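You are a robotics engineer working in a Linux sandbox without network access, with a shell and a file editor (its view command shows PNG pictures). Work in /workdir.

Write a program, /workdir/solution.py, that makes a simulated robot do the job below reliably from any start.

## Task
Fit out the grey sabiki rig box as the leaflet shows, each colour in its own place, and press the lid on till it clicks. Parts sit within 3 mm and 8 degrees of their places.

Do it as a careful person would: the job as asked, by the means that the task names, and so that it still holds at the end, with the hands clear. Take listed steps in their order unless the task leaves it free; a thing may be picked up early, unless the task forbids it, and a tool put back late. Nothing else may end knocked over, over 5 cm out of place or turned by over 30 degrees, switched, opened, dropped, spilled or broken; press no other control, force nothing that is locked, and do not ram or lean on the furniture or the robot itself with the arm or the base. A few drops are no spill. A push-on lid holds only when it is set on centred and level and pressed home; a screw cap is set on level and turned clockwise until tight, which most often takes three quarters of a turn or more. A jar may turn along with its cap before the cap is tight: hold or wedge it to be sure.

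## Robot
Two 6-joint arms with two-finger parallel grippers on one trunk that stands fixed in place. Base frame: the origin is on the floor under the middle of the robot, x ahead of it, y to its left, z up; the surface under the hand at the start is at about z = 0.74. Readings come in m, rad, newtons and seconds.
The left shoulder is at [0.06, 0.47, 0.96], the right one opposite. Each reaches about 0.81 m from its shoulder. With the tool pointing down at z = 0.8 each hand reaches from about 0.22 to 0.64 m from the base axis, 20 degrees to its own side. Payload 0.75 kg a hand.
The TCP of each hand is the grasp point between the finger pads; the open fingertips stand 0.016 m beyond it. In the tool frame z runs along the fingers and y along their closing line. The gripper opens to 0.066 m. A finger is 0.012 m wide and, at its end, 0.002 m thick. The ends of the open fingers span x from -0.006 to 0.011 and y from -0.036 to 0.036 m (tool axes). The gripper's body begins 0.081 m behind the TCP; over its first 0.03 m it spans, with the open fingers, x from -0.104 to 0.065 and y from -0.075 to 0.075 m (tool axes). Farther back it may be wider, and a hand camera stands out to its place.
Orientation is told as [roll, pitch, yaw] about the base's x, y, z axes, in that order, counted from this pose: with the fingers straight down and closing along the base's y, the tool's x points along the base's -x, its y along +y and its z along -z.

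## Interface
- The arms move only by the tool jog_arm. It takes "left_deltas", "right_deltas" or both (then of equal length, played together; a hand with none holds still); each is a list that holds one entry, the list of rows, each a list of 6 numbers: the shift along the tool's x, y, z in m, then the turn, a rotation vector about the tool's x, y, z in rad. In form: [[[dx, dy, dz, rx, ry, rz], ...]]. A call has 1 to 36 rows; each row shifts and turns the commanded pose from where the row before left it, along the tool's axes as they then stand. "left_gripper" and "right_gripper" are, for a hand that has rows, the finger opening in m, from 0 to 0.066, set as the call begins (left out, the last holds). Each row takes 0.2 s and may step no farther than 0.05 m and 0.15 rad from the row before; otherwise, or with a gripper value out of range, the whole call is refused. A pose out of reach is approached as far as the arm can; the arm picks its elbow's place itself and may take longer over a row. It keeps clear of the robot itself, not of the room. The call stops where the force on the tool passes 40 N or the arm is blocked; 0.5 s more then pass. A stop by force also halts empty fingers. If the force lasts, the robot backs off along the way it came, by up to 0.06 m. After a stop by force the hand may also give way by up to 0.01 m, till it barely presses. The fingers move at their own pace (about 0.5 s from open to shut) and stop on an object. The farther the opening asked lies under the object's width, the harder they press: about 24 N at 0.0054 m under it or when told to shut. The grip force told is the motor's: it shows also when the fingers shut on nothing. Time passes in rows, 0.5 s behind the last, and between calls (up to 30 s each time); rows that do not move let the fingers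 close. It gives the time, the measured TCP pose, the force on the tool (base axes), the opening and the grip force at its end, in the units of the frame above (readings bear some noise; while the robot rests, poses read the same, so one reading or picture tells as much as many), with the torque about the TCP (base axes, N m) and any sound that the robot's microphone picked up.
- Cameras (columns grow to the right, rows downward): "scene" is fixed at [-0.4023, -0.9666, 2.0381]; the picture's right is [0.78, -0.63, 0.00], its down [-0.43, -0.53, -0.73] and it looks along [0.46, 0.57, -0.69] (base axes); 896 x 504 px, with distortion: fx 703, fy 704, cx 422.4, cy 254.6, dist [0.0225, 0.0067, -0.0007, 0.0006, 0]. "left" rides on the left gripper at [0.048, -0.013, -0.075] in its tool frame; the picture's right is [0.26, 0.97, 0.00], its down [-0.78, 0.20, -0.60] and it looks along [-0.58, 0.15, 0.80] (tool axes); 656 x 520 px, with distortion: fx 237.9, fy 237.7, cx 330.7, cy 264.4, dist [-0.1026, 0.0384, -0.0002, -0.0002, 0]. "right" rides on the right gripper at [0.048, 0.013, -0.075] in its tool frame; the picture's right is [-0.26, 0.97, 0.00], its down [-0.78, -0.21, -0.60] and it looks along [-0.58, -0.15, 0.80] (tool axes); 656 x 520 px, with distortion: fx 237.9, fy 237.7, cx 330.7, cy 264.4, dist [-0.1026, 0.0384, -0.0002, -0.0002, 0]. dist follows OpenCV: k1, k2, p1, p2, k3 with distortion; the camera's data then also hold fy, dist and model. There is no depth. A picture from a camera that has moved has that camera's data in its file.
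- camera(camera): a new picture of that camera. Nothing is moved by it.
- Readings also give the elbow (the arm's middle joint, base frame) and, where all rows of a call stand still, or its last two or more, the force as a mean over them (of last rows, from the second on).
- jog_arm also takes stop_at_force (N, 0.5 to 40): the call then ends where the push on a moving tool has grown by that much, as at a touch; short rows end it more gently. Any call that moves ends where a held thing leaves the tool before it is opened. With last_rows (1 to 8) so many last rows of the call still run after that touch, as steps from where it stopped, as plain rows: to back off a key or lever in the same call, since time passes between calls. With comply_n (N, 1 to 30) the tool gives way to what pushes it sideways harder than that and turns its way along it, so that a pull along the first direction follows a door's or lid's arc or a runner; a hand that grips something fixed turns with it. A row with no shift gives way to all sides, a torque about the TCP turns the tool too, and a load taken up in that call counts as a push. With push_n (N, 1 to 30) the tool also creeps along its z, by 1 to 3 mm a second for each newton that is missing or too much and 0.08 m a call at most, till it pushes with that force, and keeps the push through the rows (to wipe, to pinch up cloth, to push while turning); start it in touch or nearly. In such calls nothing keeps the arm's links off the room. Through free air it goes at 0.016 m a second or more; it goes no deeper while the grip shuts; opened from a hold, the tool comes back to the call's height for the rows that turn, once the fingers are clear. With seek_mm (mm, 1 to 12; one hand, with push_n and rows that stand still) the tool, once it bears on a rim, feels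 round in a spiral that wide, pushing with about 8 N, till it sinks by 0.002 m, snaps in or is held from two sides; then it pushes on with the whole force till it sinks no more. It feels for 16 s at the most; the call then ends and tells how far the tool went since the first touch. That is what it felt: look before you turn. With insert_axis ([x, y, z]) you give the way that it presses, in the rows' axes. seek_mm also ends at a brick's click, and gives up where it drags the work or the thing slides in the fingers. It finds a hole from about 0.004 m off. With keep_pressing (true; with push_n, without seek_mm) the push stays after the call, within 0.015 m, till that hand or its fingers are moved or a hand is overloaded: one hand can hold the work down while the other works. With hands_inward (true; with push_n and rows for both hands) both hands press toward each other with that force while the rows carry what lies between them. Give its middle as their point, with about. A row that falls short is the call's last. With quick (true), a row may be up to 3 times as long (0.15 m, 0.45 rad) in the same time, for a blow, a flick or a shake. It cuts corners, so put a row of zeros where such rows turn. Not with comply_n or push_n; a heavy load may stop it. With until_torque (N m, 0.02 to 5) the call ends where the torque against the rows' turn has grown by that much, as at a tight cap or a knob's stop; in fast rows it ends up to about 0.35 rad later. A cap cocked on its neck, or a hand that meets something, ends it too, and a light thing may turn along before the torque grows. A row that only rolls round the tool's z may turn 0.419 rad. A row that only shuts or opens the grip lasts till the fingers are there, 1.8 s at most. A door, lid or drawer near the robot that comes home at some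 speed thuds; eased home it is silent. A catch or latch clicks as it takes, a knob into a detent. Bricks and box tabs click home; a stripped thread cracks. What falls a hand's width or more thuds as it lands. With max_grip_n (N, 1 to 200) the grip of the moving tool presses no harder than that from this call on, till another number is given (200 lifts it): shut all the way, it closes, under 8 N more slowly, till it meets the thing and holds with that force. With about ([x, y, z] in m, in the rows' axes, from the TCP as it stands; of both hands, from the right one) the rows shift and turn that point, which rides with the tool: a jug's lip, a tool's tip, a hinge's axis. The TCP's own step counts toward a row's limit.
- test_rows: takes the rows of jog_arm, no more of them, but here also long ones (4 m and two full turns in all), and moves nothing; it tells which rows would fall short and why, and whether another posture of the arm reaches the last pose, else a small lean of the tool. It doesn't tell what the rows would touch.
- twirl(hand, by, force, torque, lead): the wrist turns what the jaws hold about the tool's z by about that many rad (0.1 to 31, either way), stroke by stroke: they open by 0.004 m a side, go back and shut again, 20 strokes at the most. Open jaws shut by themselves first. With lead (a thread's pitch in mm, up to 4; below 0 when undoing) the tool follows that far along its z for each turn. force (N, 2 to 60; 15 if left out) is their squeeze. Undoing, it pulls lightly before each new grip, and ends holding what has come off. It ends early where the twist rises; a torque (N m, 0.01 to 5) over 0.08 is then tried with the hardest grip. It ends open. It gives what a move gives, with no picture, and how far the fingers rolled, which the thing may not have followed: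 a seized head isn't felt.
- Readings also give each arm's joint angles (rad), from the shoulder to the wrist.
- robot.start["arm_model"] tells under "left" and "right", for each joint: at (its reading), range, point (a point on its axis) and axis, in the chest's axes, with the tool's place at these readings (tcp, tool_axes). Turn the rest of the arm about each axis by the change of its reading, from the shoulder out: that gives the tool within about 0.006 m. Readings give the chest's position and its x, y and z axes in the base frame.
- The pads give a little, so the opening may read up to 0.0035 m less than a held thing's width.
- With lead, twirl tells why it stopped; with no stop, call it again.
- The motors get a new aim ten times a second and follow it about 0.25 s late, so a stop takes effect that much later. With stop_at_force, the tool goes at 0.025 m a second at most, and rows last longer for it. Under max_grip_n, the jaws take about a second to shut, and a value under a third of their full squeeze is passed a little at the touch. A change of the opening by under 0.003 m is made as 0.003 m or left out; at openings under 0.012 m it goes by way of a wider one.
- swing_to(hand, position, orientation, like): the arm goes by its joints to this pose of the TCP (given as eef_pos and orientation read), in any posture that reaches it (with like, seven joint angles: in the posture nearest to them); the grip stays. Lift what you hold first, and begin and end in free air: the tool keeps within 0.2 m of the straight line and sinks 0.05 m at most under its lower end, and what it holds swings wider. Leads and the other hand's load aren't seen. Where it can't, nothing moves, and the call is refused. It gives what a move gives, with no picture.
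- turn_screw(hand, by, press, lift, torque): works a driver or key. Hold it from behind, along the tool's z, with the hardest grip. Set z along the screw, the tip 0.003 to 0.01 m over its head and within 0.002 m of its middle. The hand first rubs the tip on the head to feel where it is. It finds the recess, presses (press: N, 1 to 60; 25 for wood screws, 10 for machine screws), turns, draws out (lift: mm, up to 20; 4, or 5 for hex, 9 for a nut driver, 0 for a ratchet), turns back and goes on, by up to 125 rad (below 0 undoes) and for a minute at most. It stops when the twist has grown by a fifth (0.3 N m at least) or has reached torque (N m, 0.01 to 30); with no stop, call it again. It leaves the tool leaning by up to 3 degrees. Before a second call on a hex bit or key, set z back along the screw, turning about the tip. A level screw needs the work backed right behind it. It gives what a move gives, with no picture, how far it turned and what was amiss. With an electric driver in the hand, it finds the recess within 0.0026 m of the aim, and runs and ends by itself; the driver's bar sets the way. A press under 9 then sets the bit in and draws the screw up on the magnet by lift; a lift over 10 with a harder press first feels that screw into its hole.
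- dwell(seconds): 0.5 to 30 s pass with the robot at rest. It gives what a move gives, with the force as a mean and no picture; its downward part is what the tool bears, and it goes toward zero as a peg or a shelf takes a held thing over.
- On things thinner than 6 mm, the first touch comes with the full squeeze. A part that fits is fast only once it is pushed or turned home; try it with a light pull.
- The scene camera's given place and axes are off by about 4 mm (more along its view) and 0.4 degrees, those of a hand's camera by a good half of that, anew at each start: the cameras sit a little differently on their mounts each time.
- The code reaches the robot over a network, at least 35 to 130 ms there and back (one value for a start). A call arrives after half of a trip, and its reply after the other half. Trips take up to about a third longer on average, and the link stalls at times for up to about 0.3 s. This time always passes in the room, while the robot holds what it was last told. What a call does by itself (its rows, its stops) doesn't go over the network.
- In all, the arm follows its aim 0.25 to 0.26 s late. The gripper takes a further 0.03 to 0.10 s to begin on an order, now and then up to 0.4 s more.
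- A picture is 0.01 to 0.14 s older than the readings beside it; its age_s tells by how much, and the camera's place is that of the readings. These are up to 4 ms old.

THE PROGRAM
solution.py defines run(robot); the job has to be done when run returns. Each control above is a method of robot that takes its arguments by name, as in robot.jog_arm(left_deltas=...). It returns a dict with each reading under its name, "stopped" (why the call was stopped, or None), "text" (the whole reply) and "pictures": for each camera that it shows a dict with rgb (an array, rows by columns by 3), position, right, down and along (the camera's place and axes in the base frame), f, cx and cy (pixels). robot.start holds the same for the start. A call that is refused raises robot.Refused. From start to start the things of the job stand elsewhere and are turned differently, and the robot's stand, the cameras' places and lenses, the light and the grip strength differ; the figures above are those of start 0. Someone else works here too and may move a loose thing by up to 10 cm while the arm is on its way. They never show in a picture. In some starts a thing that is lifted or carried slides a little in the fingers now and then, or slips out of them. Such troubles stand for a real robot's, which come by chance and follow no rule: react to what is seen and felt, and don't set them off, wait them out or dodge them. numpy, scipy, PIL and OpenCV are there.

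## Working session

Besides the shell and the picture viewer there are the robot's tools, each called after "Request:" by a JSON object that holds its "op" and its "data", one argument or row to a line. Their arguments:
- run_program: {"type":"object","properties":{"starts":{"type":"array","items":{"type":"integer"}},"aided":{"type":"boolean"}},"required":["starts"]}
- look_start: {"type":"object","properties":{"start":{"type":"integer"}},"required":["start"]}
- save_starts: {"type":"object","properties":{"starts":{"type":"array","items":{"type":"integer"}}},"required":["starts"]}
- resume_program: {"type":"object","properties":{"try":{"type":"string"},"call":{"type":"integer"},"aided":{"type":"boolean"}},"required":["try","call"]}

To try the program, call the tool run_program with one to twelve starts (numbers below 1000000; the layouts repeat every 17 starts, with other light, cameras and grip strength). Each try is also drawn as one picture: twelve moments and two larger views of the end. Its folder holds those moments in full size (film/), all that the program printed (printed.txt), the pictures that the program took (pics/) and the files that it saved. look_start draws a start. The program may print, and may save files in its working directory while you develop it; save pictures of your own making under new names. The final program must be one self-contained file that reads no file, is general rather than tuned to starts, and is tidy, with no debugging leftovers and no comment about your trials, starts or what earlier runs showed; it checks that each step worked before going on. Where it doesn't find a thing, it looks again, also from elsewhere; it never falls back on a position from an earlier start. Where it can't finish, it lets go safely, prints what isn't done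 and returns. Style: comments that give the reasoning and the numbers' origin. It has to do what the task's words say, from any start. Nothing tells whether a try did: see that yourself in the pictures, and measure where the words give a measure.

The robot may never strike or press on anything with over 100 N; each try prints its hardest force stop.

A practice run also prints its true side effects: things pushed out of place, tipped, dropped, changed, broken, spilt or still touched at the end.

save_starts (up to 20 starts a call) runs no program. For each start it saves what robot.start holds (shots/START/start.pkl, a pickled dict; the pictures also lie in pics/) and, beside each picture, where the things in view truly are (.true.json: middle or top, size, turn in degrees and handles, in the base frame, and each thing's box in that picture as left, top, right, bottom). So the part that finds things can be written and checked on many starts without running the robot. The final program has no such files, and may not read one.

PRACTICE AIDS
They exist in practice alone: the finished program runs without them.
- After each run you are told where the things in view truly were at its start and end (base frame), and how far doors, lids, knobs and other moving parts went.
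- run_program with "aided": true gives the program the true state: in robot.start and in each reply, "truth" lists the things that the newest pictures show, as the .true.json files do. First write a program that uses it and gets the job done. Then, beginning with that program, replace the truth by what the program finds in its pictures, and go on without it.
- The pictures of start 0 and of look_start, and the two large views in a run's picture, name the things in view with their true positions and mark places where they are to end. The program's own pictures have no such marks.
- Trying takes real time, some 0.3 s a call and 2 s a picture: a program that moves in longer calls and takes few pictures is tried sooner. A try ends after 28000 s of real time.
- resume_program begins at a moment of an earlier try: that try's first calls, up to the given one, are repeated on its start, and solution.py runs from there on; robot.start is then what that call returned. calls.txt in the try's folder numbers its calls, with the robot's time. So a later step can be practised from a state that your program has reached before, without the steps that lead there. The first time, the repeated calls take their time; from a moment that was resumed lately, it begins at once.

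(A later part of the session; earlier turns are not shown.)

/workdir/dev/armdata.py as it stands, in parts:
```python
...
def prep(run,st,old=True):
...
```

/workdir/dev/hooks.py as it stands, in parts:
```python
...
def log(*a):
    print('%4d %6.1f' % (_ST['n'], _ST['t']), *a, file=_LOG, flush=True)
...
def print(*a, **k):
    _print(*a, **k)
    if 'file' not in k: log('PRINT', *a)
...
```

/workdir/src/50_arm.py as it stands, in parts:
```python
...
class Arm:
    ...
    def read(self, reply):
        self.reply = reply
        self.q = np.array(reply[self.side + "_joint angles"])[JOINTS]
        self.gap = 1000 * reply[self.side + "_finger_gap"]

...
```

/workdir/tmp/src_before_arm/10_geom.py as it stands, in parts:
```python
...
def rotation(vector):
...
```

```bash
cd /workdir && cat > tmp/t.py <<'E'
exec(open('dev/armdata.py').read())
np.set_printoptions(precision=2)
rows=[]
for st in (13,5):
  D=prep('011',st,False)
  land={int(l.split()[0]) for l in open(f'runs/011_start{st}/log.txt') if len(l.split())>3 and l.split()[2]=='land'}
  for h in('left','right'):
    d=[r for r in D if r['side']==h]
    for a,b in zip(d,d[1:]):
        if a['n'] in land and b['n'] in land and len(b['aims'])<9 and len(a['aims'])<9 and a['load']==b['load']:
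            rows.append((st,b['n'],b['lag']-a['lag'],b,a))
X_=np.array([r[2] for r in rows])/2**.5
print(len(X_),X_.std(0));print(np.corrcoef(X_.T))
C=np.array([r[3]['J']@(r[2]*1e-3) for r in rows])/2**.5*1e3
for c,r in zip(C,rows):
    q=r[3]['q'];w=r[3]['l'].sense*q[0];Rw=rotation(Z*w);c[:3]=c[:3]@Rw;c[3:]=c[3:]@Rw
print('radial,tang,z | mrad',C.std(0));print(np.corrcoef(C.T))
for r,c in zip(rows,C): print(r[0],r[1],r[3]['load'],r[4]['lag'].round(),r[3]['lag'].round(),(c*2**.5).round(1),'dc2',((r[3]['c'][-1]-r[3]['c'][1])*1e3)[[1,2,4]].round())
E
python3 tmp/t.py | cut -c1-200
```

```text
62 [2.41 3.57 6.86 2.2  5.39 3.01]
[[ 1.   -0.13  0.15 -0.57 -0.13  0.59]
 [-0.13  1.   -0.86  0.08  0.81 -0.34]
 [ 0.15 -0.86  1.   -0.13 -0.86  0.45]
 [-0.57  0.08 -0.13  1.    0.07 -0.55]
 [-0.13  0.81 -0.86  0.07  1.   -0.36]
 [ 0.59 -0.34  0.45 -0.55 -0.36  1.  ]]
radial,tang,z | mrad [0.85 1.2  1.09 2.02 3.85 2.63]
[[ 1.    0.23  0.59 -0.06 -0.63  0.31]
 [ 0.23  1.    0.28 -0.31 -0.14  0.39]
 [ 0.59  0.28  1.   -0.12 -0.65  0.3 ]
 [-0.06 -0.31 -0.12  1.    0.16 -0.23]
 [-0.63 -0.14 -0.65  0.16  1.   -0.09]
 [ 0.31  0.39  0.3  -0.23 -0.09  1.  ]]
13 61 16 mm sinker [-5.  7.  5.  4.  1. -6.] [ 2.  7.  3.  1.  5. -1.] [-0.4 -3.4 -0.1  2.9  2.7 -2.8] dc2 [ 50.  13. -31.]
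13 63 16 mm sinker [ 2.  7.  3.  1.  5. -1.] [-3.  8. -0.  5.  7. -8.] [ 0.3  2.7  0.7 -3.1 -0.2  0.3] dc2 [ 50.  13. -31.]
13 82 14 mm sinker [ 0.  8.  5.  2.  8. -3.] [ 2.  4.  4.  0.  3. -0.] [ 1.6 -0.5  2.4  1.6 -9.3  0.9] dc2 [ 49.  29. -32.]
13 84 14 mm sinker [ 2.  4.  4.  0.  3. -0.] [-3.  6.  4.  1.  1. -2.] [ 0.3  2.5 -0.9 -1.  -1.2  3.4] dc2 [ 49.  29. -32.]
13 86 14 mm sinker [-3.  6.  4.  1.  1. -2.] [-1. 10.  2.  4.  0. -6.] [ 0.1 -1.4 -1.7 -2.2  2.  -5.3] dc2 [ 49.  29. -32.]
13 172 short divider [ 1.  6.  3. 10.  1. -5.] [  0.  -2.  14.   9. -12.  -6.] [ 0.1 -0.   0.9 -1.  -7.2 -5. ] dc2 [ 53.  21. -28.]
13 197 short divider [-4. 10. -4.  8.  9. -9.] [-2.  7.  4.  3.  7. -2.] [-1.6  0.  -0.8 -4.4  3.1 -3.5] dc2 [ 52.  24. -30.]
13 199 short divider [-2.  7.  4.  3.  7. -2.] [-2.  5.  5.  4.  1. -3.] [ 1.6  0.   1.5  0.4 -8.4  2.1] dc2 [ 52.  24. -30.]
13 201 short divider [-2.  5.  5.  4.  1. -3.] [-2.  7.  6.  4. -1. -7.] [-0.3  0.1 -1.6  0.5  2.   3.6] dc2 [ 52.  24. -30.]
13 271 snap carton [-5. -8. -3.  7.  5. -3.] [ -0. -10.   0.   3.   7.  -5.] [-0.9  1.8  0.3 -3.6  3.   7.6] dc2 [ 11.  26. -31.]
5 70 16 mm sinker [ 1.  6.  6.  0. -0. -0.] [-3.  9. -1.  2.  6. -2.] [ 0.2  1.8  0.1 -1.2  2.5  1.7] dc2 [ 50.  13. -24.]
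5 89 14 mm sinker [-2.  8.  1. -0.  1.  4.] [-0.  8.  6.  1. -1.  0.] [-0.8 -1.2 -1.6 -1.3  2.7 -4.8] dc2 [ 50.  14. -24.]
5 91 14 mm sinker [-0.  8.  6.  1. -1.  0.] [ 5.  8. 13. -5. -4.  6.] [-1.4 -1.8 -2.2  5.9  4.2 -0.6] dc2 [ 50.  13. -31.]
5 93 14 mm sinker [ 5.  8. 13. -5. -4.  6.] [ 0.  9.  4. -4.  4.  3.] [ 0.5  2.6  2.3 -0.5  0.4  1.2] dc2 [ 11.  27. -31.]
5 113 14 mm sinker [-2. 13. -6. -2.  6.  4.] [ 1.  6. 12. -2. -5.  9.] [-1.7 -1.7 -1.3  0.4  0.7  1.9] dc2 [ 50.  28. -32.]
5 115 14 mm sinker [ 1.  6. 12. -2. -5.  9.] [-4.  3.  9.  1. -5.  3.] [ 1.3  2.3  2.7 -2.9 -6.9 -0.5] dc2 [ 10.  28. -32.]
5 117 14 mm sinker [-4.  3.  9.  1. -5.  3.] [-4. 13.  5. -2.  4.  0.] [-2.1  1.  -4.2  2.8 15.1 -2.2] dc2 [  6.  28. -32.]
5 124 14 mm sinker [ 3.  6.  6. -6. -2.  9.] [-4. 11. -3. -0.  3.  4.] [ 0.6  2.8 -0.3 -5.7  1.3  2.7] dc2 [ 50.  28. -32.]
5 126 14 mm sinker [-4. 11. -3. -0.  3.  4.] [ -1.  17. -12.  -3.  12.   2.] [-0.1 -1.2 -0.7  2.4  5.2 -5.4] dc2 [ 50.  28. -32.]
5 128 14 mm sinker [ -1.  17. -12.  -3.  12.   2.] [  2.  14. -12.  -1.  11.   2.] [ 0.4 -1.8  1.6 -1.4 -3.2 -2. ] dc2 [ 50.  28. -32.]
5 151 12 mm sinker [-3.  0. 15. -3. -8.  4.] [-2. 11. -4. -3.  5.  5.] [ 1.4 -0.6 -0.4 -0.2  4.5 -0. ] dc2 [ 50.  25. -31.]
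5 153 12 mm sinker [-2. 11. -4. -3.  5.  5.] [ 2.  9.  8. -1. -1.  6.] [-2.  -2.4 -2.2 -1.6  4.3 -1.9] dc2 [  9.  26. -31.]
5 155 12 mm sinker [ 2.  9.  8. -1. -1.  6.] [-0. 15. -6. -4.  9.  4.] [ 1.1  1.7  0.8  2.4  1.6 -1. ] dc2 [ 50.  26. -31.]
5 198 long divider [ 4.  5.  1. -5.  2.  1.] [-1.  2.  5. -6.  2.  2.] [-0.4 -3.   0.1 -0.9  1.5 -5.6] dc2 [ 53.  21. -27.]
5 200 long divider [-1.  2.  5. -6.  2.  2.] [  2.   3.   7. -10.   5.   8.] [-1.6  1.4 -1.8 -2.   8.  -0.5] dc2 [ 53.  21. -28.]
5 202 long divider [  2.   3.   7. -10.   5.   8.] [ 4. -2. 10. -6. -3.  5.] [  1.4   1.5   2.9   2.1 -10.5   1.5] dc2 [ 53.  22. -28.]
5 213 long divider [ 1. 10. -8. -8. 13.  8.] [-2.  9. -9. -8.  8.  0.] [  1.9  -2.1   1.5  -2.3 -10.2   1.7] dc2 [ 53.  22. -28.]
5 215 long divider [-2.  9. -9. -8.  8.  0.] [ 1. -5. 15. -7. -6.  7.] [-2.1  1.6  1.   1.6 -0.6 -8. ] dc2 [ 53.  22. -28.]
5 217 long divider [ 1. -5. 15. -7. -6.  7.] [  1.   1.   4. -13.   2.   7.] [ 0.4 -0.5 -0.8 -5.6  2.9  5.2] dc2 [  5.  22. -28.]
5 244 long divider [ 4. -4. 19. -9.  2.  6.] [ 2.  0. 13. -8. -1.  2.] [ 1.6 -1.5 -0.4 -1.4 -5.9  1. ] dc2 [ 53.  22. -28.]
5 260 long divider [  5.   2.   4. -13.   1.  11.] [  5.  -0.   5. -13.   1.   7.] [-0.   0.2  1.2 -0.2 -2.   3.6] dc2 [ 53.  22. -28.]
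5 262 long divider [  5.  -0.   5. -13.   1.   7.] [  3.  -0.  10. -10.  -6.  11.] [ 0.3 -1.3 -1.2  2.8 -0.9 -9.1] dc2 [ 53.  22. -28.]
5 264 long divider [  3.  -0.  10. -10.  -6.  11.] [  6.   2.  -0. -12.   6.   9.] [-0.1  2.   1.2 -0.8  3.2  8.8] dc2 [ 53.  22. -28.]
5 318 short divider [ 0.  7. -8. -6. 11.  1.] [ 6.  3.  2. -7. -0.  5.] [-0.1  2.7 -1.2 -1.7 -4.4  2. ] dc2 [ 51.  25. -30.]
5 320 short divider [ 6.  3.  2. -7. -0.  5.] [ 4.  4. -4. -8. 14.  8.] [-1.2 -0.8  1.5 -0.2  8.4 -4.3] dc2 [ 51.  25. -30.]
5 322 short divider [ 4.  4. -4. -8. 14.  8.] [ 0.  2. -1. -5.  2.  7.] [  1.8  -1.7   0.3   2.6 -10.7  -3.6] dc2 [ 51.  25. -30.]
5 334 short divider [ 6. -1.  5. -8.  6.  8.] [ 3.  3.  4. -6.  7.  6.] [-0.4 -1.2 -1.7  2.2  3.4 -1. ] dc2 [ 51.  25. -30.]
5 391 pink bead tube [ 2.  3. -5. -9. 10.  2.] [  0.  11. -12. -10.  18.   7.] [-0.7 -1.1 -3.  -1.   9.2 -6. ] dc2 [ 51.  24. -30.]
5 393 pink bead tube [  0.  11. -12. -10.  18.   7.] [-1. -0.  4. -8.  2.  9.] [  0.   -0.2   2.1   2.3 -11.1  -3.4] dc2 [ 51.  24. -30.]
5 395 pink bead tube [-1. -0.  4. -8.  2.  9.] [  4.  -0.   3. -12.   5.  11.] [-0.3  2.   0.2 -3.1  2.   3.1] dc2 [ 51.  24. -30.]
5 409 pink bead tube [  7.   3.   1. -12.   8.  12.] [  8.  -0.   5. -14.   6.  16.] [-0.3  0.5  0.6 -1.4 -1.4 -2. ] dc2 [ 51.  10. -23.]
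5 416 pink bead tube [  5.   4.  -5. -15.  11.  10.] [  5.   5.  -0. -12.  12.  13.] [-1.6  0.7 -2.2  3.2  6.8 -2.9] dc2 [ 12.  24. -30.]
5 418 pink bead tube [  5.   5.  -0. -12.  12.  13.] [  7.   6.  -6. -11.   7.  15.] [ 2.4  1.7  1.3  1.1 -9.6  0.3] dc2 [ 51.  24. -30.]
5 420 pink bead tube [  7.   6.  -6. -11.   7.  15.] [  6.  -4.   7. -15.   4.  10.] [-1.7 -1.7  1.9 -4.6 -0.3  3.9] dc2 [ 51.   8. -30.]
5 428 pink bead tube [  8.   5.  -8. -13.  18.  10.] [  8.  -7.  21. -19.  -4.  17.] [-2.5 -0.8 -1.6 -4.1 -4.4 -5.1] dc2 [ 51.  11. -23.]
5 430 pink bead tube [  8.  -7.  21. -19.  -4.  17.] [  3.   1.   2. -14.  11.   8.] [ 1.4 -2.5  1.3  3.1  3.1  2.1] dc2 [ 12.  24. -30.]
5 432 pink bead tube [  3.   1.   2. -14.  11.   8.] [  5.  -0.   2. -16.   6.  15.] [ 1.1  1.2  0.5 -0.7 -5.5 -4. ] dc2 [ 51.  24. -30.]
5 439 pink bead tube [  9.   2.   1. -15.   6.  13.] [  7.   0.   5. -12.   5.  12.] [-1.  -0.8 -0.5  2.5  2.9 -2. ] dc2 [ 11.  26. -31.]
5 441 pink bead tube [  7.   0.   5. -12.   5.  12.] [  9.  -1.   6. -16.   2.  16.] [ 0.6  0.5  0.9 -3.6 -4.  -0.1] dc2 [ 51.  12. -23.]
5 443 pink bead tube [  9.  -1.   6. -16.   2.  16.] [  8.  -7.  17. -18.  -5.  16.] [-0.6 -0.9 -0.2 -1.8 -1.9 -1. ] dc2 [ 10.  27. -31.]
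5 478 pink bead tube [  6.  -1.  10. -15.   3.  17.] [  3.   2.  -1. -12.  11.  13.] [ 0.7 -0.9  1.7  2.9  0.   1.1] dc2 [  9.  28. -32.]
5 480 pink bead tube [  3.   2.  -1. -12.  11.  13.] [  8.   7.  -8. -14.  15.  18.] [ 0.2  2.5 -1.1 -2.3  2.5  0.6] dc2 [ 50.  15. -24.]
5 488 pink bead tube [  7.  -1.  10. -15.  -4.  18.] [  3.  -1.  11. -10.  -1.   8.] [-0.7 -1.4 -0.2  4.7  3.6  4.7] dc2 [ 50.  28. -31.]
5 495 pink bead tube [  8.   1.   5. -10.   3.   9.] [  9.  -3.   8. -15.   3.  15.] [-0.2 -0.3  1.1 -4.1 -0.6 -4.5] dc2 [ 51.  13. -24.]
5 509 pink bead tube [  6.   1.   4. -15.   4.  11.] [  4.   3.  -4. -11.  12.  10.] [ 0.   0.   1.1  4.1  2.2 -1.7] dc2 [  9.  28. -31.]
5 516 pink bead tube [  5.  13. -22. -18.  21.  10.] [  3.   4.   1. -14.   9.  15.] [-2.  -0.4 -1.2  4.   0.9 -6.2] dc2 [ 50.  28. -31.]
5 518 pink bead tube [  3.   4.   1. -14.   9.  15.] [  9.   8. -15. -15.  18.  13.] [ 1.8  3.5  2.3 -1.4 -3.2  8. ] dc2 [ 50.  15. -24.]
5 520 pink bead tube [  9.   8. -15. -15.  18.  13.] [  3.  10. -12. -12.  19.   9.] [-1.6 -2.9 -2.4  3.5  7.7 -2.5] dc2 [  9.  29. -32.]
5 527 pink bead tube [  4.  12. -18. -13.  22.  11.] [  7.  10. -16. -18.  14.  15.] [ 1.3  0.6  0.4 -4.9 -7.7  0.8] dc2 [ 50.  10. -31.]
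5 529 pink bead tube [  7.  10. -16. -18.  14.  15.] [  3.  10. -11. -14.  16.  12.] [-1.7 -1.2 -1.6  4.   7.2 -1.7] dc2 [ 50.  28. -31.]
5 531 pink bead tube [  3.  10. -11. -14.  16.  12.] [  2.  15. -24.  -9.  22.   9.] [ 1.3  0.6  1.   5.4 -1.9  0.4] dc2 [  8.  28. -31.]
5 539 pink bead tube [  8.   2.  -0. -12.  13.  14.] [  3.   5.  -0. -11.  11.  10.] [-0.3 -2.9 -2.   1.4  2.2 -2.1] dc2 [ 51.  27. -31.]
```

```bash
cd /workdir; ls; wc -l src/*.py dev/*.py; ls runs 2>/dev/null | tail -30
```

```text
dev
pics
runs
shots
solution.py
src
start0
tmp
   193 src/10_geom.py
   257 src/20_vision.py
    62 src/30_kit.py
   210 src/40_parts.py
   281 src/50_arm.py
   214 src/60_plan.py
    64 src/70_find.py
   199 src/80_bench.py
   209 src/85_work.py
    21 dev/armdata.py
     7 dev/build.py
    25 dev/cam.py
     7 dev/e1.py
    12 dev/e2.py
    26 dev/e3.py
     5 dev/ed.py
    64 dev/fake.py
    52 dev/fitD.py
    53 dev/fitF.py
   105 dev/hooks.py
    32 dev/kin.py
    23 dev/lib.py
    74 dev/model0.py
    18 dev/ortho.py
    11 dev/ov.py
    19 dev/reg.py
    32 dev/show.py
    17 dev/util.py
  2292 total
002_start1
003_start5
004_start13
004_start16
004_start2
004_start5
005_start13
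005_start16
006_start13
006_start16
007_start13
008_start13
009_start0
009_start1
009_start13
009_start14
009_start15
009_start16
009_start2
009_start3
009_start4
009_start5
009_start6
009_start7
010_start13
010_start2
010_start4
010_start5
011_start13
011_start5
```

```bash
cd /workdir; cat src/00*.py 2>/dev/null; cat src/10_geom.py src/20_vision.py
```

```text
import copy
import functools
import itertools

import cv2
import numpy as np
from scipy.optimize import linear_sum_assignment
from scipy.spatial.transform import Rotation

# ------------------------------------------------------------------ poses
# Lengths are millimetres and poses are 4 x 4 matrices throughout.

X, Y, Z = np.eye(3)
DEG = np.pi / 180


def unit(v):
    v = np.asarray(v, float)
    return v / np.maximum(np.linalg.norm(v, axis=-1, keepdims=True), 1e-12)


def rotation(vector):
    angle = np.linalg.norm(vector)
    if angle < 1e-12:
        return np.eye(3)
    x, y, z = np.asarray(vector) / angle
    k = np.array([[0, -z, y], [z, 0, -x], [-y, x, 0]])
    return np.eye(3) + np.sin(angle) * k + (1 - np.cos(angle)) * k @ k


def rotvec(matrix):
    return Rotation.from_matrix(matrix[:3, :3]).as_rotvec()


def pose(position=(0, 0, 0), axes=np.eye(3)):
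    result = np.eye(4)
    result[:3, :3], result[:3, 3] = axes, position
    return result


def turn(vector):
    return pose(axes=rotation(vector))


def inverse(t):
    return pose(-t[:3, :3].T @ t[:3, 3], t[:3, :3].T)


def carry(t, points):
    return np.asarray(points, float) @ t[:3, :3].T + t[:3, 3]


def squared_up(axes):
    u, _, vt = np.linalg.svd(axes)
    return u @ vt


def nudged(t, step):
    """The pose shifted by step[:3] and turned about its own origin by step[3:], both in outer axes."""
    return pose(t[:3, 3] + step[:3], rotation(step[3:]) @ t[:3, :3])


def difference(a, b):
    """The step that nudges pose b onto pose a."""
    return np.r_[a[:3, 3] - b[:3, 3], rotvec(a[:3, :3] @ b[:3, :3].T)]


def raised(t, height):
    return pose(t[:3, 3] + height * Z, t[:3, :3])


def spread(shift, angle, axes=np.eye(3), lever=np.zeros(3)):
    """Covariance of a step from standard deviations (mm, degrees) along the given axes.

    The lever leads from the point that the turns are about to the origin of what is stepped.
    """
    root = np.kron(np.eye(2), axes[:3, :3])
    root[:3, 3:] = np.cross(axes[:3, :3].T, lever).T
    root = root * np.r_[np.broadcast_to(shift, 3), np.broadcast_to(angle, 3) * DEG]
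    return root @ root.T


# ------------------------------------------------------------------ shapes

class Solid:
    """A convex solid lofted through rings of corners, with points strewn along its edges.

    The light comes from above: 'shade' is the share of a level face's brightness that an upright one shows.
    """

    SPACING = 1.5

    def __init__(self, rings, colour, smooth=False, drawn=True, shade=0.65):
        v = np.array(rings, float)
        k, n = v.shape[:2]
        w = np.roll(v, -1, 1)
        sides = np.cross(w[1:] - v[:-1], v[1:] - w[:-1]).reshape(-1, 3)
        caps = np.cross(v[[0, -1]], w[[0, -1]]).sum(1)
        normals = unit(np.vstack([sides, caps]))
        on_face = np.vstack([((v[1:] + w[1:] + v[:-1] + w[:-1]) / 4).reshape(-1, 3), v[[0, -1]].mean(1)])
        self.corners = v.reshape(-1, 3)
        self.centre = self.corners.mean(0)
        self.radius = np.linalg.norm(self.corners - self.centre, axis=1).max()
        self.normals = normals * np.sign(((on_face - self.centre) * normals).sum(1))[:, None]
        self.offsets = (self.normals * on_face).sum(1)
        self.colour, self.drawn, self.shade = np.array(colour, float), drawn, shade

        side = np.arange((k - 1) * n).reshape(k - 1, n)
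        layers = np.vstack([np.full(n, side.size), side, np.full(n, side.size + 1)])
        start = np.vstack([v.reshape(-1, 3), v[:-1].reshape(-1, 3)])
        run = np.vstack([w.reshape(-1, 3), v[1:].reshape(-1, 3)]) - start
        faces = np.array([np.r_[layers[:-1].ravel(), side.ravel()],
                          np.r_[layers[1:].ravel(), np.roll(side, 1, 1).ravel()]])
        # The facets of a round solid meet in edges that show only as its outline.
        sharp = np.r_[np.ones(k * n, bool), np.full(side.size, not smooth)]
        length = np.linalg.norm(run, axis=1)
        count = np.where(length < 0.3, 0, np.ceil(length / self.SPACING)).astype(int)
        edge = np.repeat(np.arange(len(run)), count)
        share = (np.arange(len(edge)) - np.repeat(np.cumsum(count) - count, count) + 0.5) / count[edge]
        self.edge_points = start[edge] + share[:, None] * run[edge]
        self.edge_runs = run[edge] / count[edge, None]
        self.edge_normals = self.normals[faces[:, edge]]
        self.edge_sharp = sharp[edge]


def block(xs, ys, zs, colour, **options):
    ring = [(xs[0], ys[0]), (xs[1], ys[0]), (xs[1], ys[1]), (xs[0], ys[1])]
    return Solid([[(x, y, z) for x, y in ring] for z in zs], colour, **options)


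def lathe(profile, colour, at=(0, 0), facets=32, **options):
    """A solid of revolution about z; the profile is a list of (radius, z)."""
    angles = np.arange(facets) * 2 * np.pi / facets
    grow = 2 / (1 + np.cos(np.pi / facets))      # the facets straddle the true circle
    return Solid([np.c_[at[0] + r * grow * np.cos(angles), at[1] + r * grow * np.sin(angles), np.full(facets, z)]
                  for r, z in profile], colour, smooth=True, **options)


def spot(radius, at, z, colour):
    """A round mark on a level face: a screw head, or the mouth of a hole."""
    return lathe([(radius, z - 1), (radius, z + 0.05)], colour, at, facets=24)


class Shape:
    """A rigid group of solids."""

    def __init__(self, solids):
        self.solids = solids
        drawn = [s for s in solids if s.drawn]
        self.points = np.vstack([s.edge_points for s in drawn])
        self.runs = np.vstack([s.edge_runs for s in drawn])
        self.normals = np.concatenate([s.edge_normals for s in drawn], 1)
        self.sharp = np.concatenate([s.edge_sharp for s in drawn])
        self.lots = np.arange(len(self.points)) * 0.618034 % 1     # evenly spread, for thinning out
        self.centres = np.array([s.centre for s in solids])
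        self.radii = np.array([s.radius for s in solids])
        self.corners = np.vstack([s.corners for s in solids])
        self.radius = np.linalg.norm(self.corners, axis=1).max()


class Body:
    """A shape at a pose."""

    def __init__(self, shape, where=np.eye(4)):
        self.shape, self.pose = shape, where


def cast(bodies, eye, rays):
    """Distance, shaded colour and body index of what each unit ray from the eye meets first."""
    depth = np.full(len(rays), np.inf)
    colour = np.tile(np.array(BACKGROUND, float), (len(rays), 1))
    owner = np.full(len(rays), -1)
    for index, body in enumerate(bodies):
        shape, origin, local = body.shape, carry(inverse(body.pose), eye), rays @ body.pose[:3, :3]
        toward = shape.centres - origin
        ahead = toward @ local.T
        near = (ahead ** 2 >= ((toward ** 2).sum(1) - shape.radii ** 2)[:, None]) & (ahead > -shape.radii[:, None])
        for solid, candidates in zip(shape.solids, near):
            rows = np.flatnonzero(candidates)
            if not len(rows):
                continue
            slope = solid.normals @ local[rows].T
            reach = (solid.offsets - solid.normals @ origin)[:, None] / np.where(slope == 0, 1e-12, slope)
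            entries = np.where(slope < 0, reach, -np.inf)
            entry = entries.max(0)
            hit = (entry > 0) & (entry < np.where(slope < 0, np.inf, reach).min(0)) & (entry < depth[rows])
            rows = rows[hit]
            up = solid.normals[entries[:, hit].argmax(0)] @ body.pose[2, :3]
            depth[rows], owner[rows] = entry[hit], index
            colour[rows] = solid.colour * (solid.shade + (1 - solid.shade) * up.clip(-0.2, 1))[:, None]
    return depth, colour, owner


# ------------------------------------------------------------------ pictures

class View:
    """A picture with its lens and the pose of its camera (columns: right, down, along)."""

    def __init__(self, picture):
        self.rgb = np.asarray(picture["rgb"])[:, :, :3].astype(np.float32)
        self.size = np.array(self.rgb.shape[1::-1])
        self.focal = np.array([picture["f"], picture.get("fy", picture["f"])])
        self.middle = np.array([picture["cx"], picture["cy"]])
        self.lens = np.array(picture.get("dist", np.zeros(5)), float)
        axes = np.array([picture["right"], picture["down"], picture["along"]], float).T
        self.told = pose(1000 * np.array(picture["position"]), squared_up(axes))
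        self.pose = self.told
        self.hand = []          # the bodies that ride with the camera and hide part of its picture

    @property
    def eye(self):
        return self.pose[:3, 3]

    def _distort(self, flat):
        k1, k2, p1, p2, k3 = self.lens
        x, y = flat[..., 0], flat[..., 1]
        r = x * x + y * y
        gain = 1 + r * (k1 + r * (k2 + r * k3))
        return np.stack([x * gain + 2 * p1 * x * y + p2 * (r + 2 * x * x),
                         y * gain + p1 * (r + 2 * y * y) + 2 * p2 * x * y], -1)

    def pixels(self, points):
        local = (points - self.eye) @ self.pose[:3, :3]
        return self._distort(local[..., :2] / np.maximum(local[..., 2:], 1.0)) * self.focal + self.middle

    def rays(self, pixels):
        seen = (np.asarray(pixels, float) - self.middle) / self.focal
        flat = seen.copy()
        for _ in range(12):
            flat += 0.8 * (seen - self._distort(flat))
        return unit(np.concatenate([flat, np.ones_like(flat[..., :1])], -1) @ self.pose[:3, :3].T)

    def at_height(self, pixels, z):
        rays = self.rays(pixels)
        return self.eye + rays * (z - self.eye[2]) / np.minimum(rays[..., 2:], -1e-6)

    def shows(self, pixels, margin=3):
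        return ((pixels > margin) & (pixels < self.size - 1 - margin)).all(-1)

    def colours(self, pixels):
        return lookup(self.rgb, pixels)

    @functools.lru_cache(maxsize=5)
    def slopes(self, blur):
        """Gradients in x and y of the blurred picture, and that picture."""
        soft = cv2.GaussianBlur(self.rgb, (0, 0), blur)
        return cv2.Sobel(soft, -1, 1, 0, scale=0.125), cv2.Sobel(soft, -1, 0, 1, scale=0.125), soft


def lookup(image, pixels):
    """Bilinear samples of an image at pixel positions of any shape."""
    pixels = np.asarray(pixels, np.float32)
    flat = pixels.reshape(-1, 2)
    padded = np.zeros((len(flat) // 512 * 512 + 512, 2), np.float32)
    padded[:len(flat)] = flat
    found = cv2.remap(image, padded.reshape(-1, 512, 2), None, cv2.INTER_LINEAR, borderMode=cv2.BORDER_REPLICATE)
    return found.reshape(len(padded), -1)[:len(flat)].reshape(pixels.shape[:-1] + image.shape[2:])


DARK = 12.0     # grey levels added before ratios are taken, so that grain in the shadows is no edge


class Edges:
    """The visible edge points of some bodies, each with the change of colour expected across it.

    Colour changes are ratios, so they hold under any brightness and colour cast. With 'shadow',
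    either side may also lie in a shadow that deep (a logarithm), such as the hand casts on a part.
    """

    def __init__(self, view, bodies, others, most=1200, side=1.2, shun=(), shadow=0.0):
        points, runs, lots, source = [], [], [], []
        for index, body in enumerate(bodies):
            shape = body.shape
            facing = ((carry(inverse(body.pose), view.eye) - shape.points) * shape.normals).sum(-1) > 0
            rows = np.flatnonzero((facing[0] != facing[1]) | (facing[0] & shape.sharp))
            points.append(carry(body.pose, shape.points[rows]))
            runs.append(shape.runs[rows] @ body.pose[:3, :3].T)
            lots.append(shape.lots[rows])
            source.append(np.c_[np.full(len(rows), index), rows])
        points, runs, lots, source = map(np.concatenate, (points, runs, lots, source))
        pixels = view.pixels(points)
        along = view.pixels(points + runs) - pixels
        length = np.linalg.norm(along, axis=1)
        inside = view.shows(pixels) & ((points - view.eye) @ view.pose[:3, 2] > 10)
        # About one point in 2 px is all that holds news; about half of those picked turn out hidden.
        pitch = max(2.0, np.minimum(length[inside], 8).sum() / (2 * most))
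        rows = np.flatnonzero(inside & (lots < length / pitch))
        everything = list(bodies) + list(others) + list(shun)
        distance = np.linalg.norm(points[rows] - view.eye, axis=1)
        rows = rows[cast(everything, view.eye, unit(points[rows] - view.eye))[0] > distance - 0.4]
        across = unit(along[rows])[:, ::-1] * [1, -1]
        _, colour, _ = cast(everything, view.eye, view.rays(
            np.concatenate([pixels[rows] + side * across, pixels[rows] - side * across])))
        change = np.subtract(*np.split(np.log(colour + DARK), 2))
        size = np.linalg.norm(change, axis=1)
        keep = size > 0.12
        if shun:
            # Beside a finger the finger's own outline would be taken for the edge.
            probes = np.concatenate([pixels[rows] + (side + 3) * across, pixels[rows] - (side + 3) * across])
            keep &= (cast(shun, view.eye, view.rays(probes))[2] < 0).reshape(2, -1).all(0)
        rows = rows[keep]
        self.points, self.runs, self.source = points[rows], runs[rows], source[rows]
        self.size = size[keep]
        changes = [unit(change[keep])] + [0.88 * unit(change[keep] + s * shadow) for s in (-1, 1) if shadow]
        self.changes = np.stack(changes, -1).astype(np.float32)

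    def __len__(self):
        return len(self.points)

    def in_picture(self, view, motion, pivot):
        """Pixels, their derivatives by a step about the pivot, and the directions across the edges."""
        points = carry(motion, self.points)
        pixels = view.pixels(points)
        by_shift = np.stack([view.pixels(points + 0.1 * axis) - pixels for axis in (X, Y, Z)], -1) / 0.1
        by_turn = np.cross((points - pivot)[:, None], by_shift)
        across = unit(np.einsum("nij,nj->ni", by_shift, self.runs @ motion[:3, :3].T))[:, ::-1] * [1, -1]
        return pixels, np.concatenate([by_shift, by_turn], -1), across

    def response(self, view, pixels, across, blur):
        """How much the picture at pixels (points x trials x 2) looks like each edge, from 0 to 1, and the raw slope."""
        gx, gy, soft = (lookup(image, pixels) for image in view.slopes(blur))
        nx, ny = across.T.astype(np.float32)[:, :, None, None]
        slope = gx * nx + gy * ny
        scale = 2.5 * np.hypot(blur, 0.8) / (soft + DARK)       # from the slope at a blurred step to its height
        height = slope * scale
        wanted = (height @ self.changes).max(-1)
        total = (height ** 2 + ((gy * nx - gx * ny) * scale) ** 2).sum(-1)
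        # An edge of another direction or another colour change counts for little.
        strength = np.maximum(wanted, 0) ** 3 / (total + 1e-4)
        half = np.minimum(0.25 * self.size, 0.25)[:, None]
        return strength ** 2 / (strength ** 2 + half ** 2) * view.shows(pixels, 1), (slope @ self.changes).max(-1)

    def candidates(self, view, pixels, across, reach, blur):
        """Offsets (px) and strengths of the three best edges within reach across each point."""
        pitch = max(1.0, blur / 1.5)
        offsets = np.arange(-np.ceil(reach / pitch) - 1, np.ceil(reach / pitch) + 2) * pitch
        strength, slope = self.response(view, pixels[:, None] + offsets[:, None] * across[:, None], across, blur)
        before, here, after = slope[:, :-2], slope[:, 1:-1], slope[:, 2:]
        strength = strength[:, 1:-1] * ((here > before) & (here >= after))
        place = offsets[1:-1] + 0.5 * pitch * (before - after) / np.minimum(before + after - 2 * here, -1e-6)
        best = np.argsort(-strength, axis=1)[:, :3]
        return np.take_along_axis(place, best, 1).clip(-99, 99), np.take_along_axis(strength, best, 1)


class Match:
    """Outcome of a fit: the pose, its covariance, and the share of the expected edges that was seen."""

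    def __init__(self, where, cov, score, count):
        self.pose, self.cov, self.score, self.count = where, cov, score, count


def rough_steps(view, edges, pivot, cov, blurs, keep):
    """The best few steps from a random search within the covariance, narrowed down blur by blur."""
    random = np.random.default_rng(0)
    values, vectors = np.linalg.eigh(cov)
    root = vectors * np.sqrt(values.clip(0))
    pixels, slopes, across = edges.in_picture(view, np.eye(4), pivot)
    moves = (slopes @ root).astype(np.float32)
    sway = np.sqrt((moves ** 2).sum(1).mean(0)) + 1e-6          # px moved per standard deviation
    trials = random.normal(size=(900, 6))
    trials[0] = 0
    for blur in blurs:
        places = pixels[:, None].astype(np.float32) + (moves @ trials.T.astype(np.float32)).transpose(0, 2, 1)
        score = edges.response(view, places, across, blur)[0].mean(0) - 0.004 * (trials ** 2).sum(1)
        ranked = trials[np.argsort(-score)]
        best = []
        for trial in ranked[:200]:
            if len(best) < 6 and all(np.linalg.norm((trial - b) * sway) > 1.5 * blur for b in best):
                best.append(trial)
        jitter = random.normal(size=(len(best), 60, 6)) * np.minimum(0.6 * blur / sway, 0.6)
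        jitter[:, 0] = 0
        trials = (np.array(best)[:, None] + jitter).reshape(-1, 6)
    return [root @ b for b in best[:keep]]


def refine(view, edges, frame, step, cov, reaches, prior=None):
    """Fit the pose of a frame that carries the edges, starting a step away from it."""
    information = np.linalg.inv(cov)
    prior = frame if prior is None else prior
    now = nudged(frame, step)
    normal, score = information, 0.0
    if len(edges) < 8:
        return Match(now, cov, score, len(edges))
    for reach in reaches:
        pixels, slopes, across = edges.in_picture(view, now @ inverse(frame), now[:3, 3])
        jacobian = np.einsum("ni,nij->nj", across, slopes)
        place, strength = edges.candidates(view, pixels, across, reach, 0.8 if reach < 7 else 1.5)
        off, step = difference(now, prior), np.zeros(6)
        for width in np.geomspace(reach / 2, max(reach / 5, 0.7), 6):
            miss = place - (jacobian @ step)[:, None]
            weight = strength * np.exp(-0.5 * (miss / width) ** 2)
            weight /= weight.sum(1, keepdims=True) + 0.25
            # Neighbouring points share their errors: together they count as 1 px each, not a fraction.
            scale = 1 / max(width, 1.0) ** 2
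            normal = information + scale * jacobian.T @ (weight.sum(1)[:, None] * jacobian)
            step = np.linalg.solve(normal, scale * jacobian.T @ (weight * place).sum(1) - information @ off)
        score = (strength * np.exp(-0.5 * (place - (jacobian @ step)[:, None]) ** 2)).max(1).mean()
        now = nudged(now, step)
    return Match(now, np.linalg.inv(normal), score, len(edges))


def sway_px(view, edges, pivot, cov):
    """How far the edges may lie off in the picture (root mean square, px)."""
    slopes = edges.in_picture(view, np.eye(4), pivot)[1]
    return np.sqrt(np.einsum("nij,jk,nik->n", slopes, cov, slopes).mean())


def align(view, bodies, others, frame, cov, **options):
    """Match of the frame that carries the bodies; the bodies themselves are left where they are."""
    edges = Edges(view, bodies, others, 500, **options)
    if len(edges) < 8:
        return Match(frame, cov, 0.0, 0)
    sway = sway_px(view, edges, frame[:3, 3], cov)
    steps = [np.zeros(6)]
    if sway > 3:
        blurs = [blur for blur in (8.0, 5.0, 3.0, 1.5) if blur < sway / 2.5] or [1.5]
        coarse = Edges(view, bodies, others, 200, side=max(blurs[0] / 1.5, 1.2), **options)
        if len(coarse) >= 8:
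            steps += rough_steps(view, coarse, frame[:3, 3], cov, blurs + [1.5], 3)
    reaches = (8, 4) if sway > 3 else (5,)
    return max((refine(view, edges, frame, step, cov, reaches) for step in steps), key=lambda m: m.score)


def fit_body(view, body, others, cov, shun=(), shadow=0.6):
    """Match of one body near its pose."""
    rough = align(view, [body], others, body.pose, cov, shun=shun, shadow=shadow)
    edges = Edges(view, [Body(body.shape, rough.pose)], others, shun=shun, shadow=shadow)
    return refine(view, edges, rough.pose, np.zeros(6), cov, (4, 2.5), prior=body.pose)


def fit_camera(view, bodies, others, frame, cov, shun=()):
    """Correct the view's pose by bodies that are known to stand still.

    The camera rides on the frame, as do the shunned bodies (the fingers and what they hold);
    all are moved. Returns the match of the frame.
    """
    def ride(world_motion):
        back = inverse(world_motion)
        view.pose = back @ view.pose
        for body in shun:
            body.pose = back @ body.pose
        return back

    now = ride(align(view, bodies, others, frame, cov, shun=shun).pose @ inverse(frame)) @ frame
    edges = Edges(view, bodies, others, 1500, shun=shun)
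    match = refine(view, edges, now, np.zeros(6), cov, (4, 2.5), prior=now @ inverse(frame) @ now)
    match.pose = ride(match.pose @ inverse(now)) @ now
    return match
```

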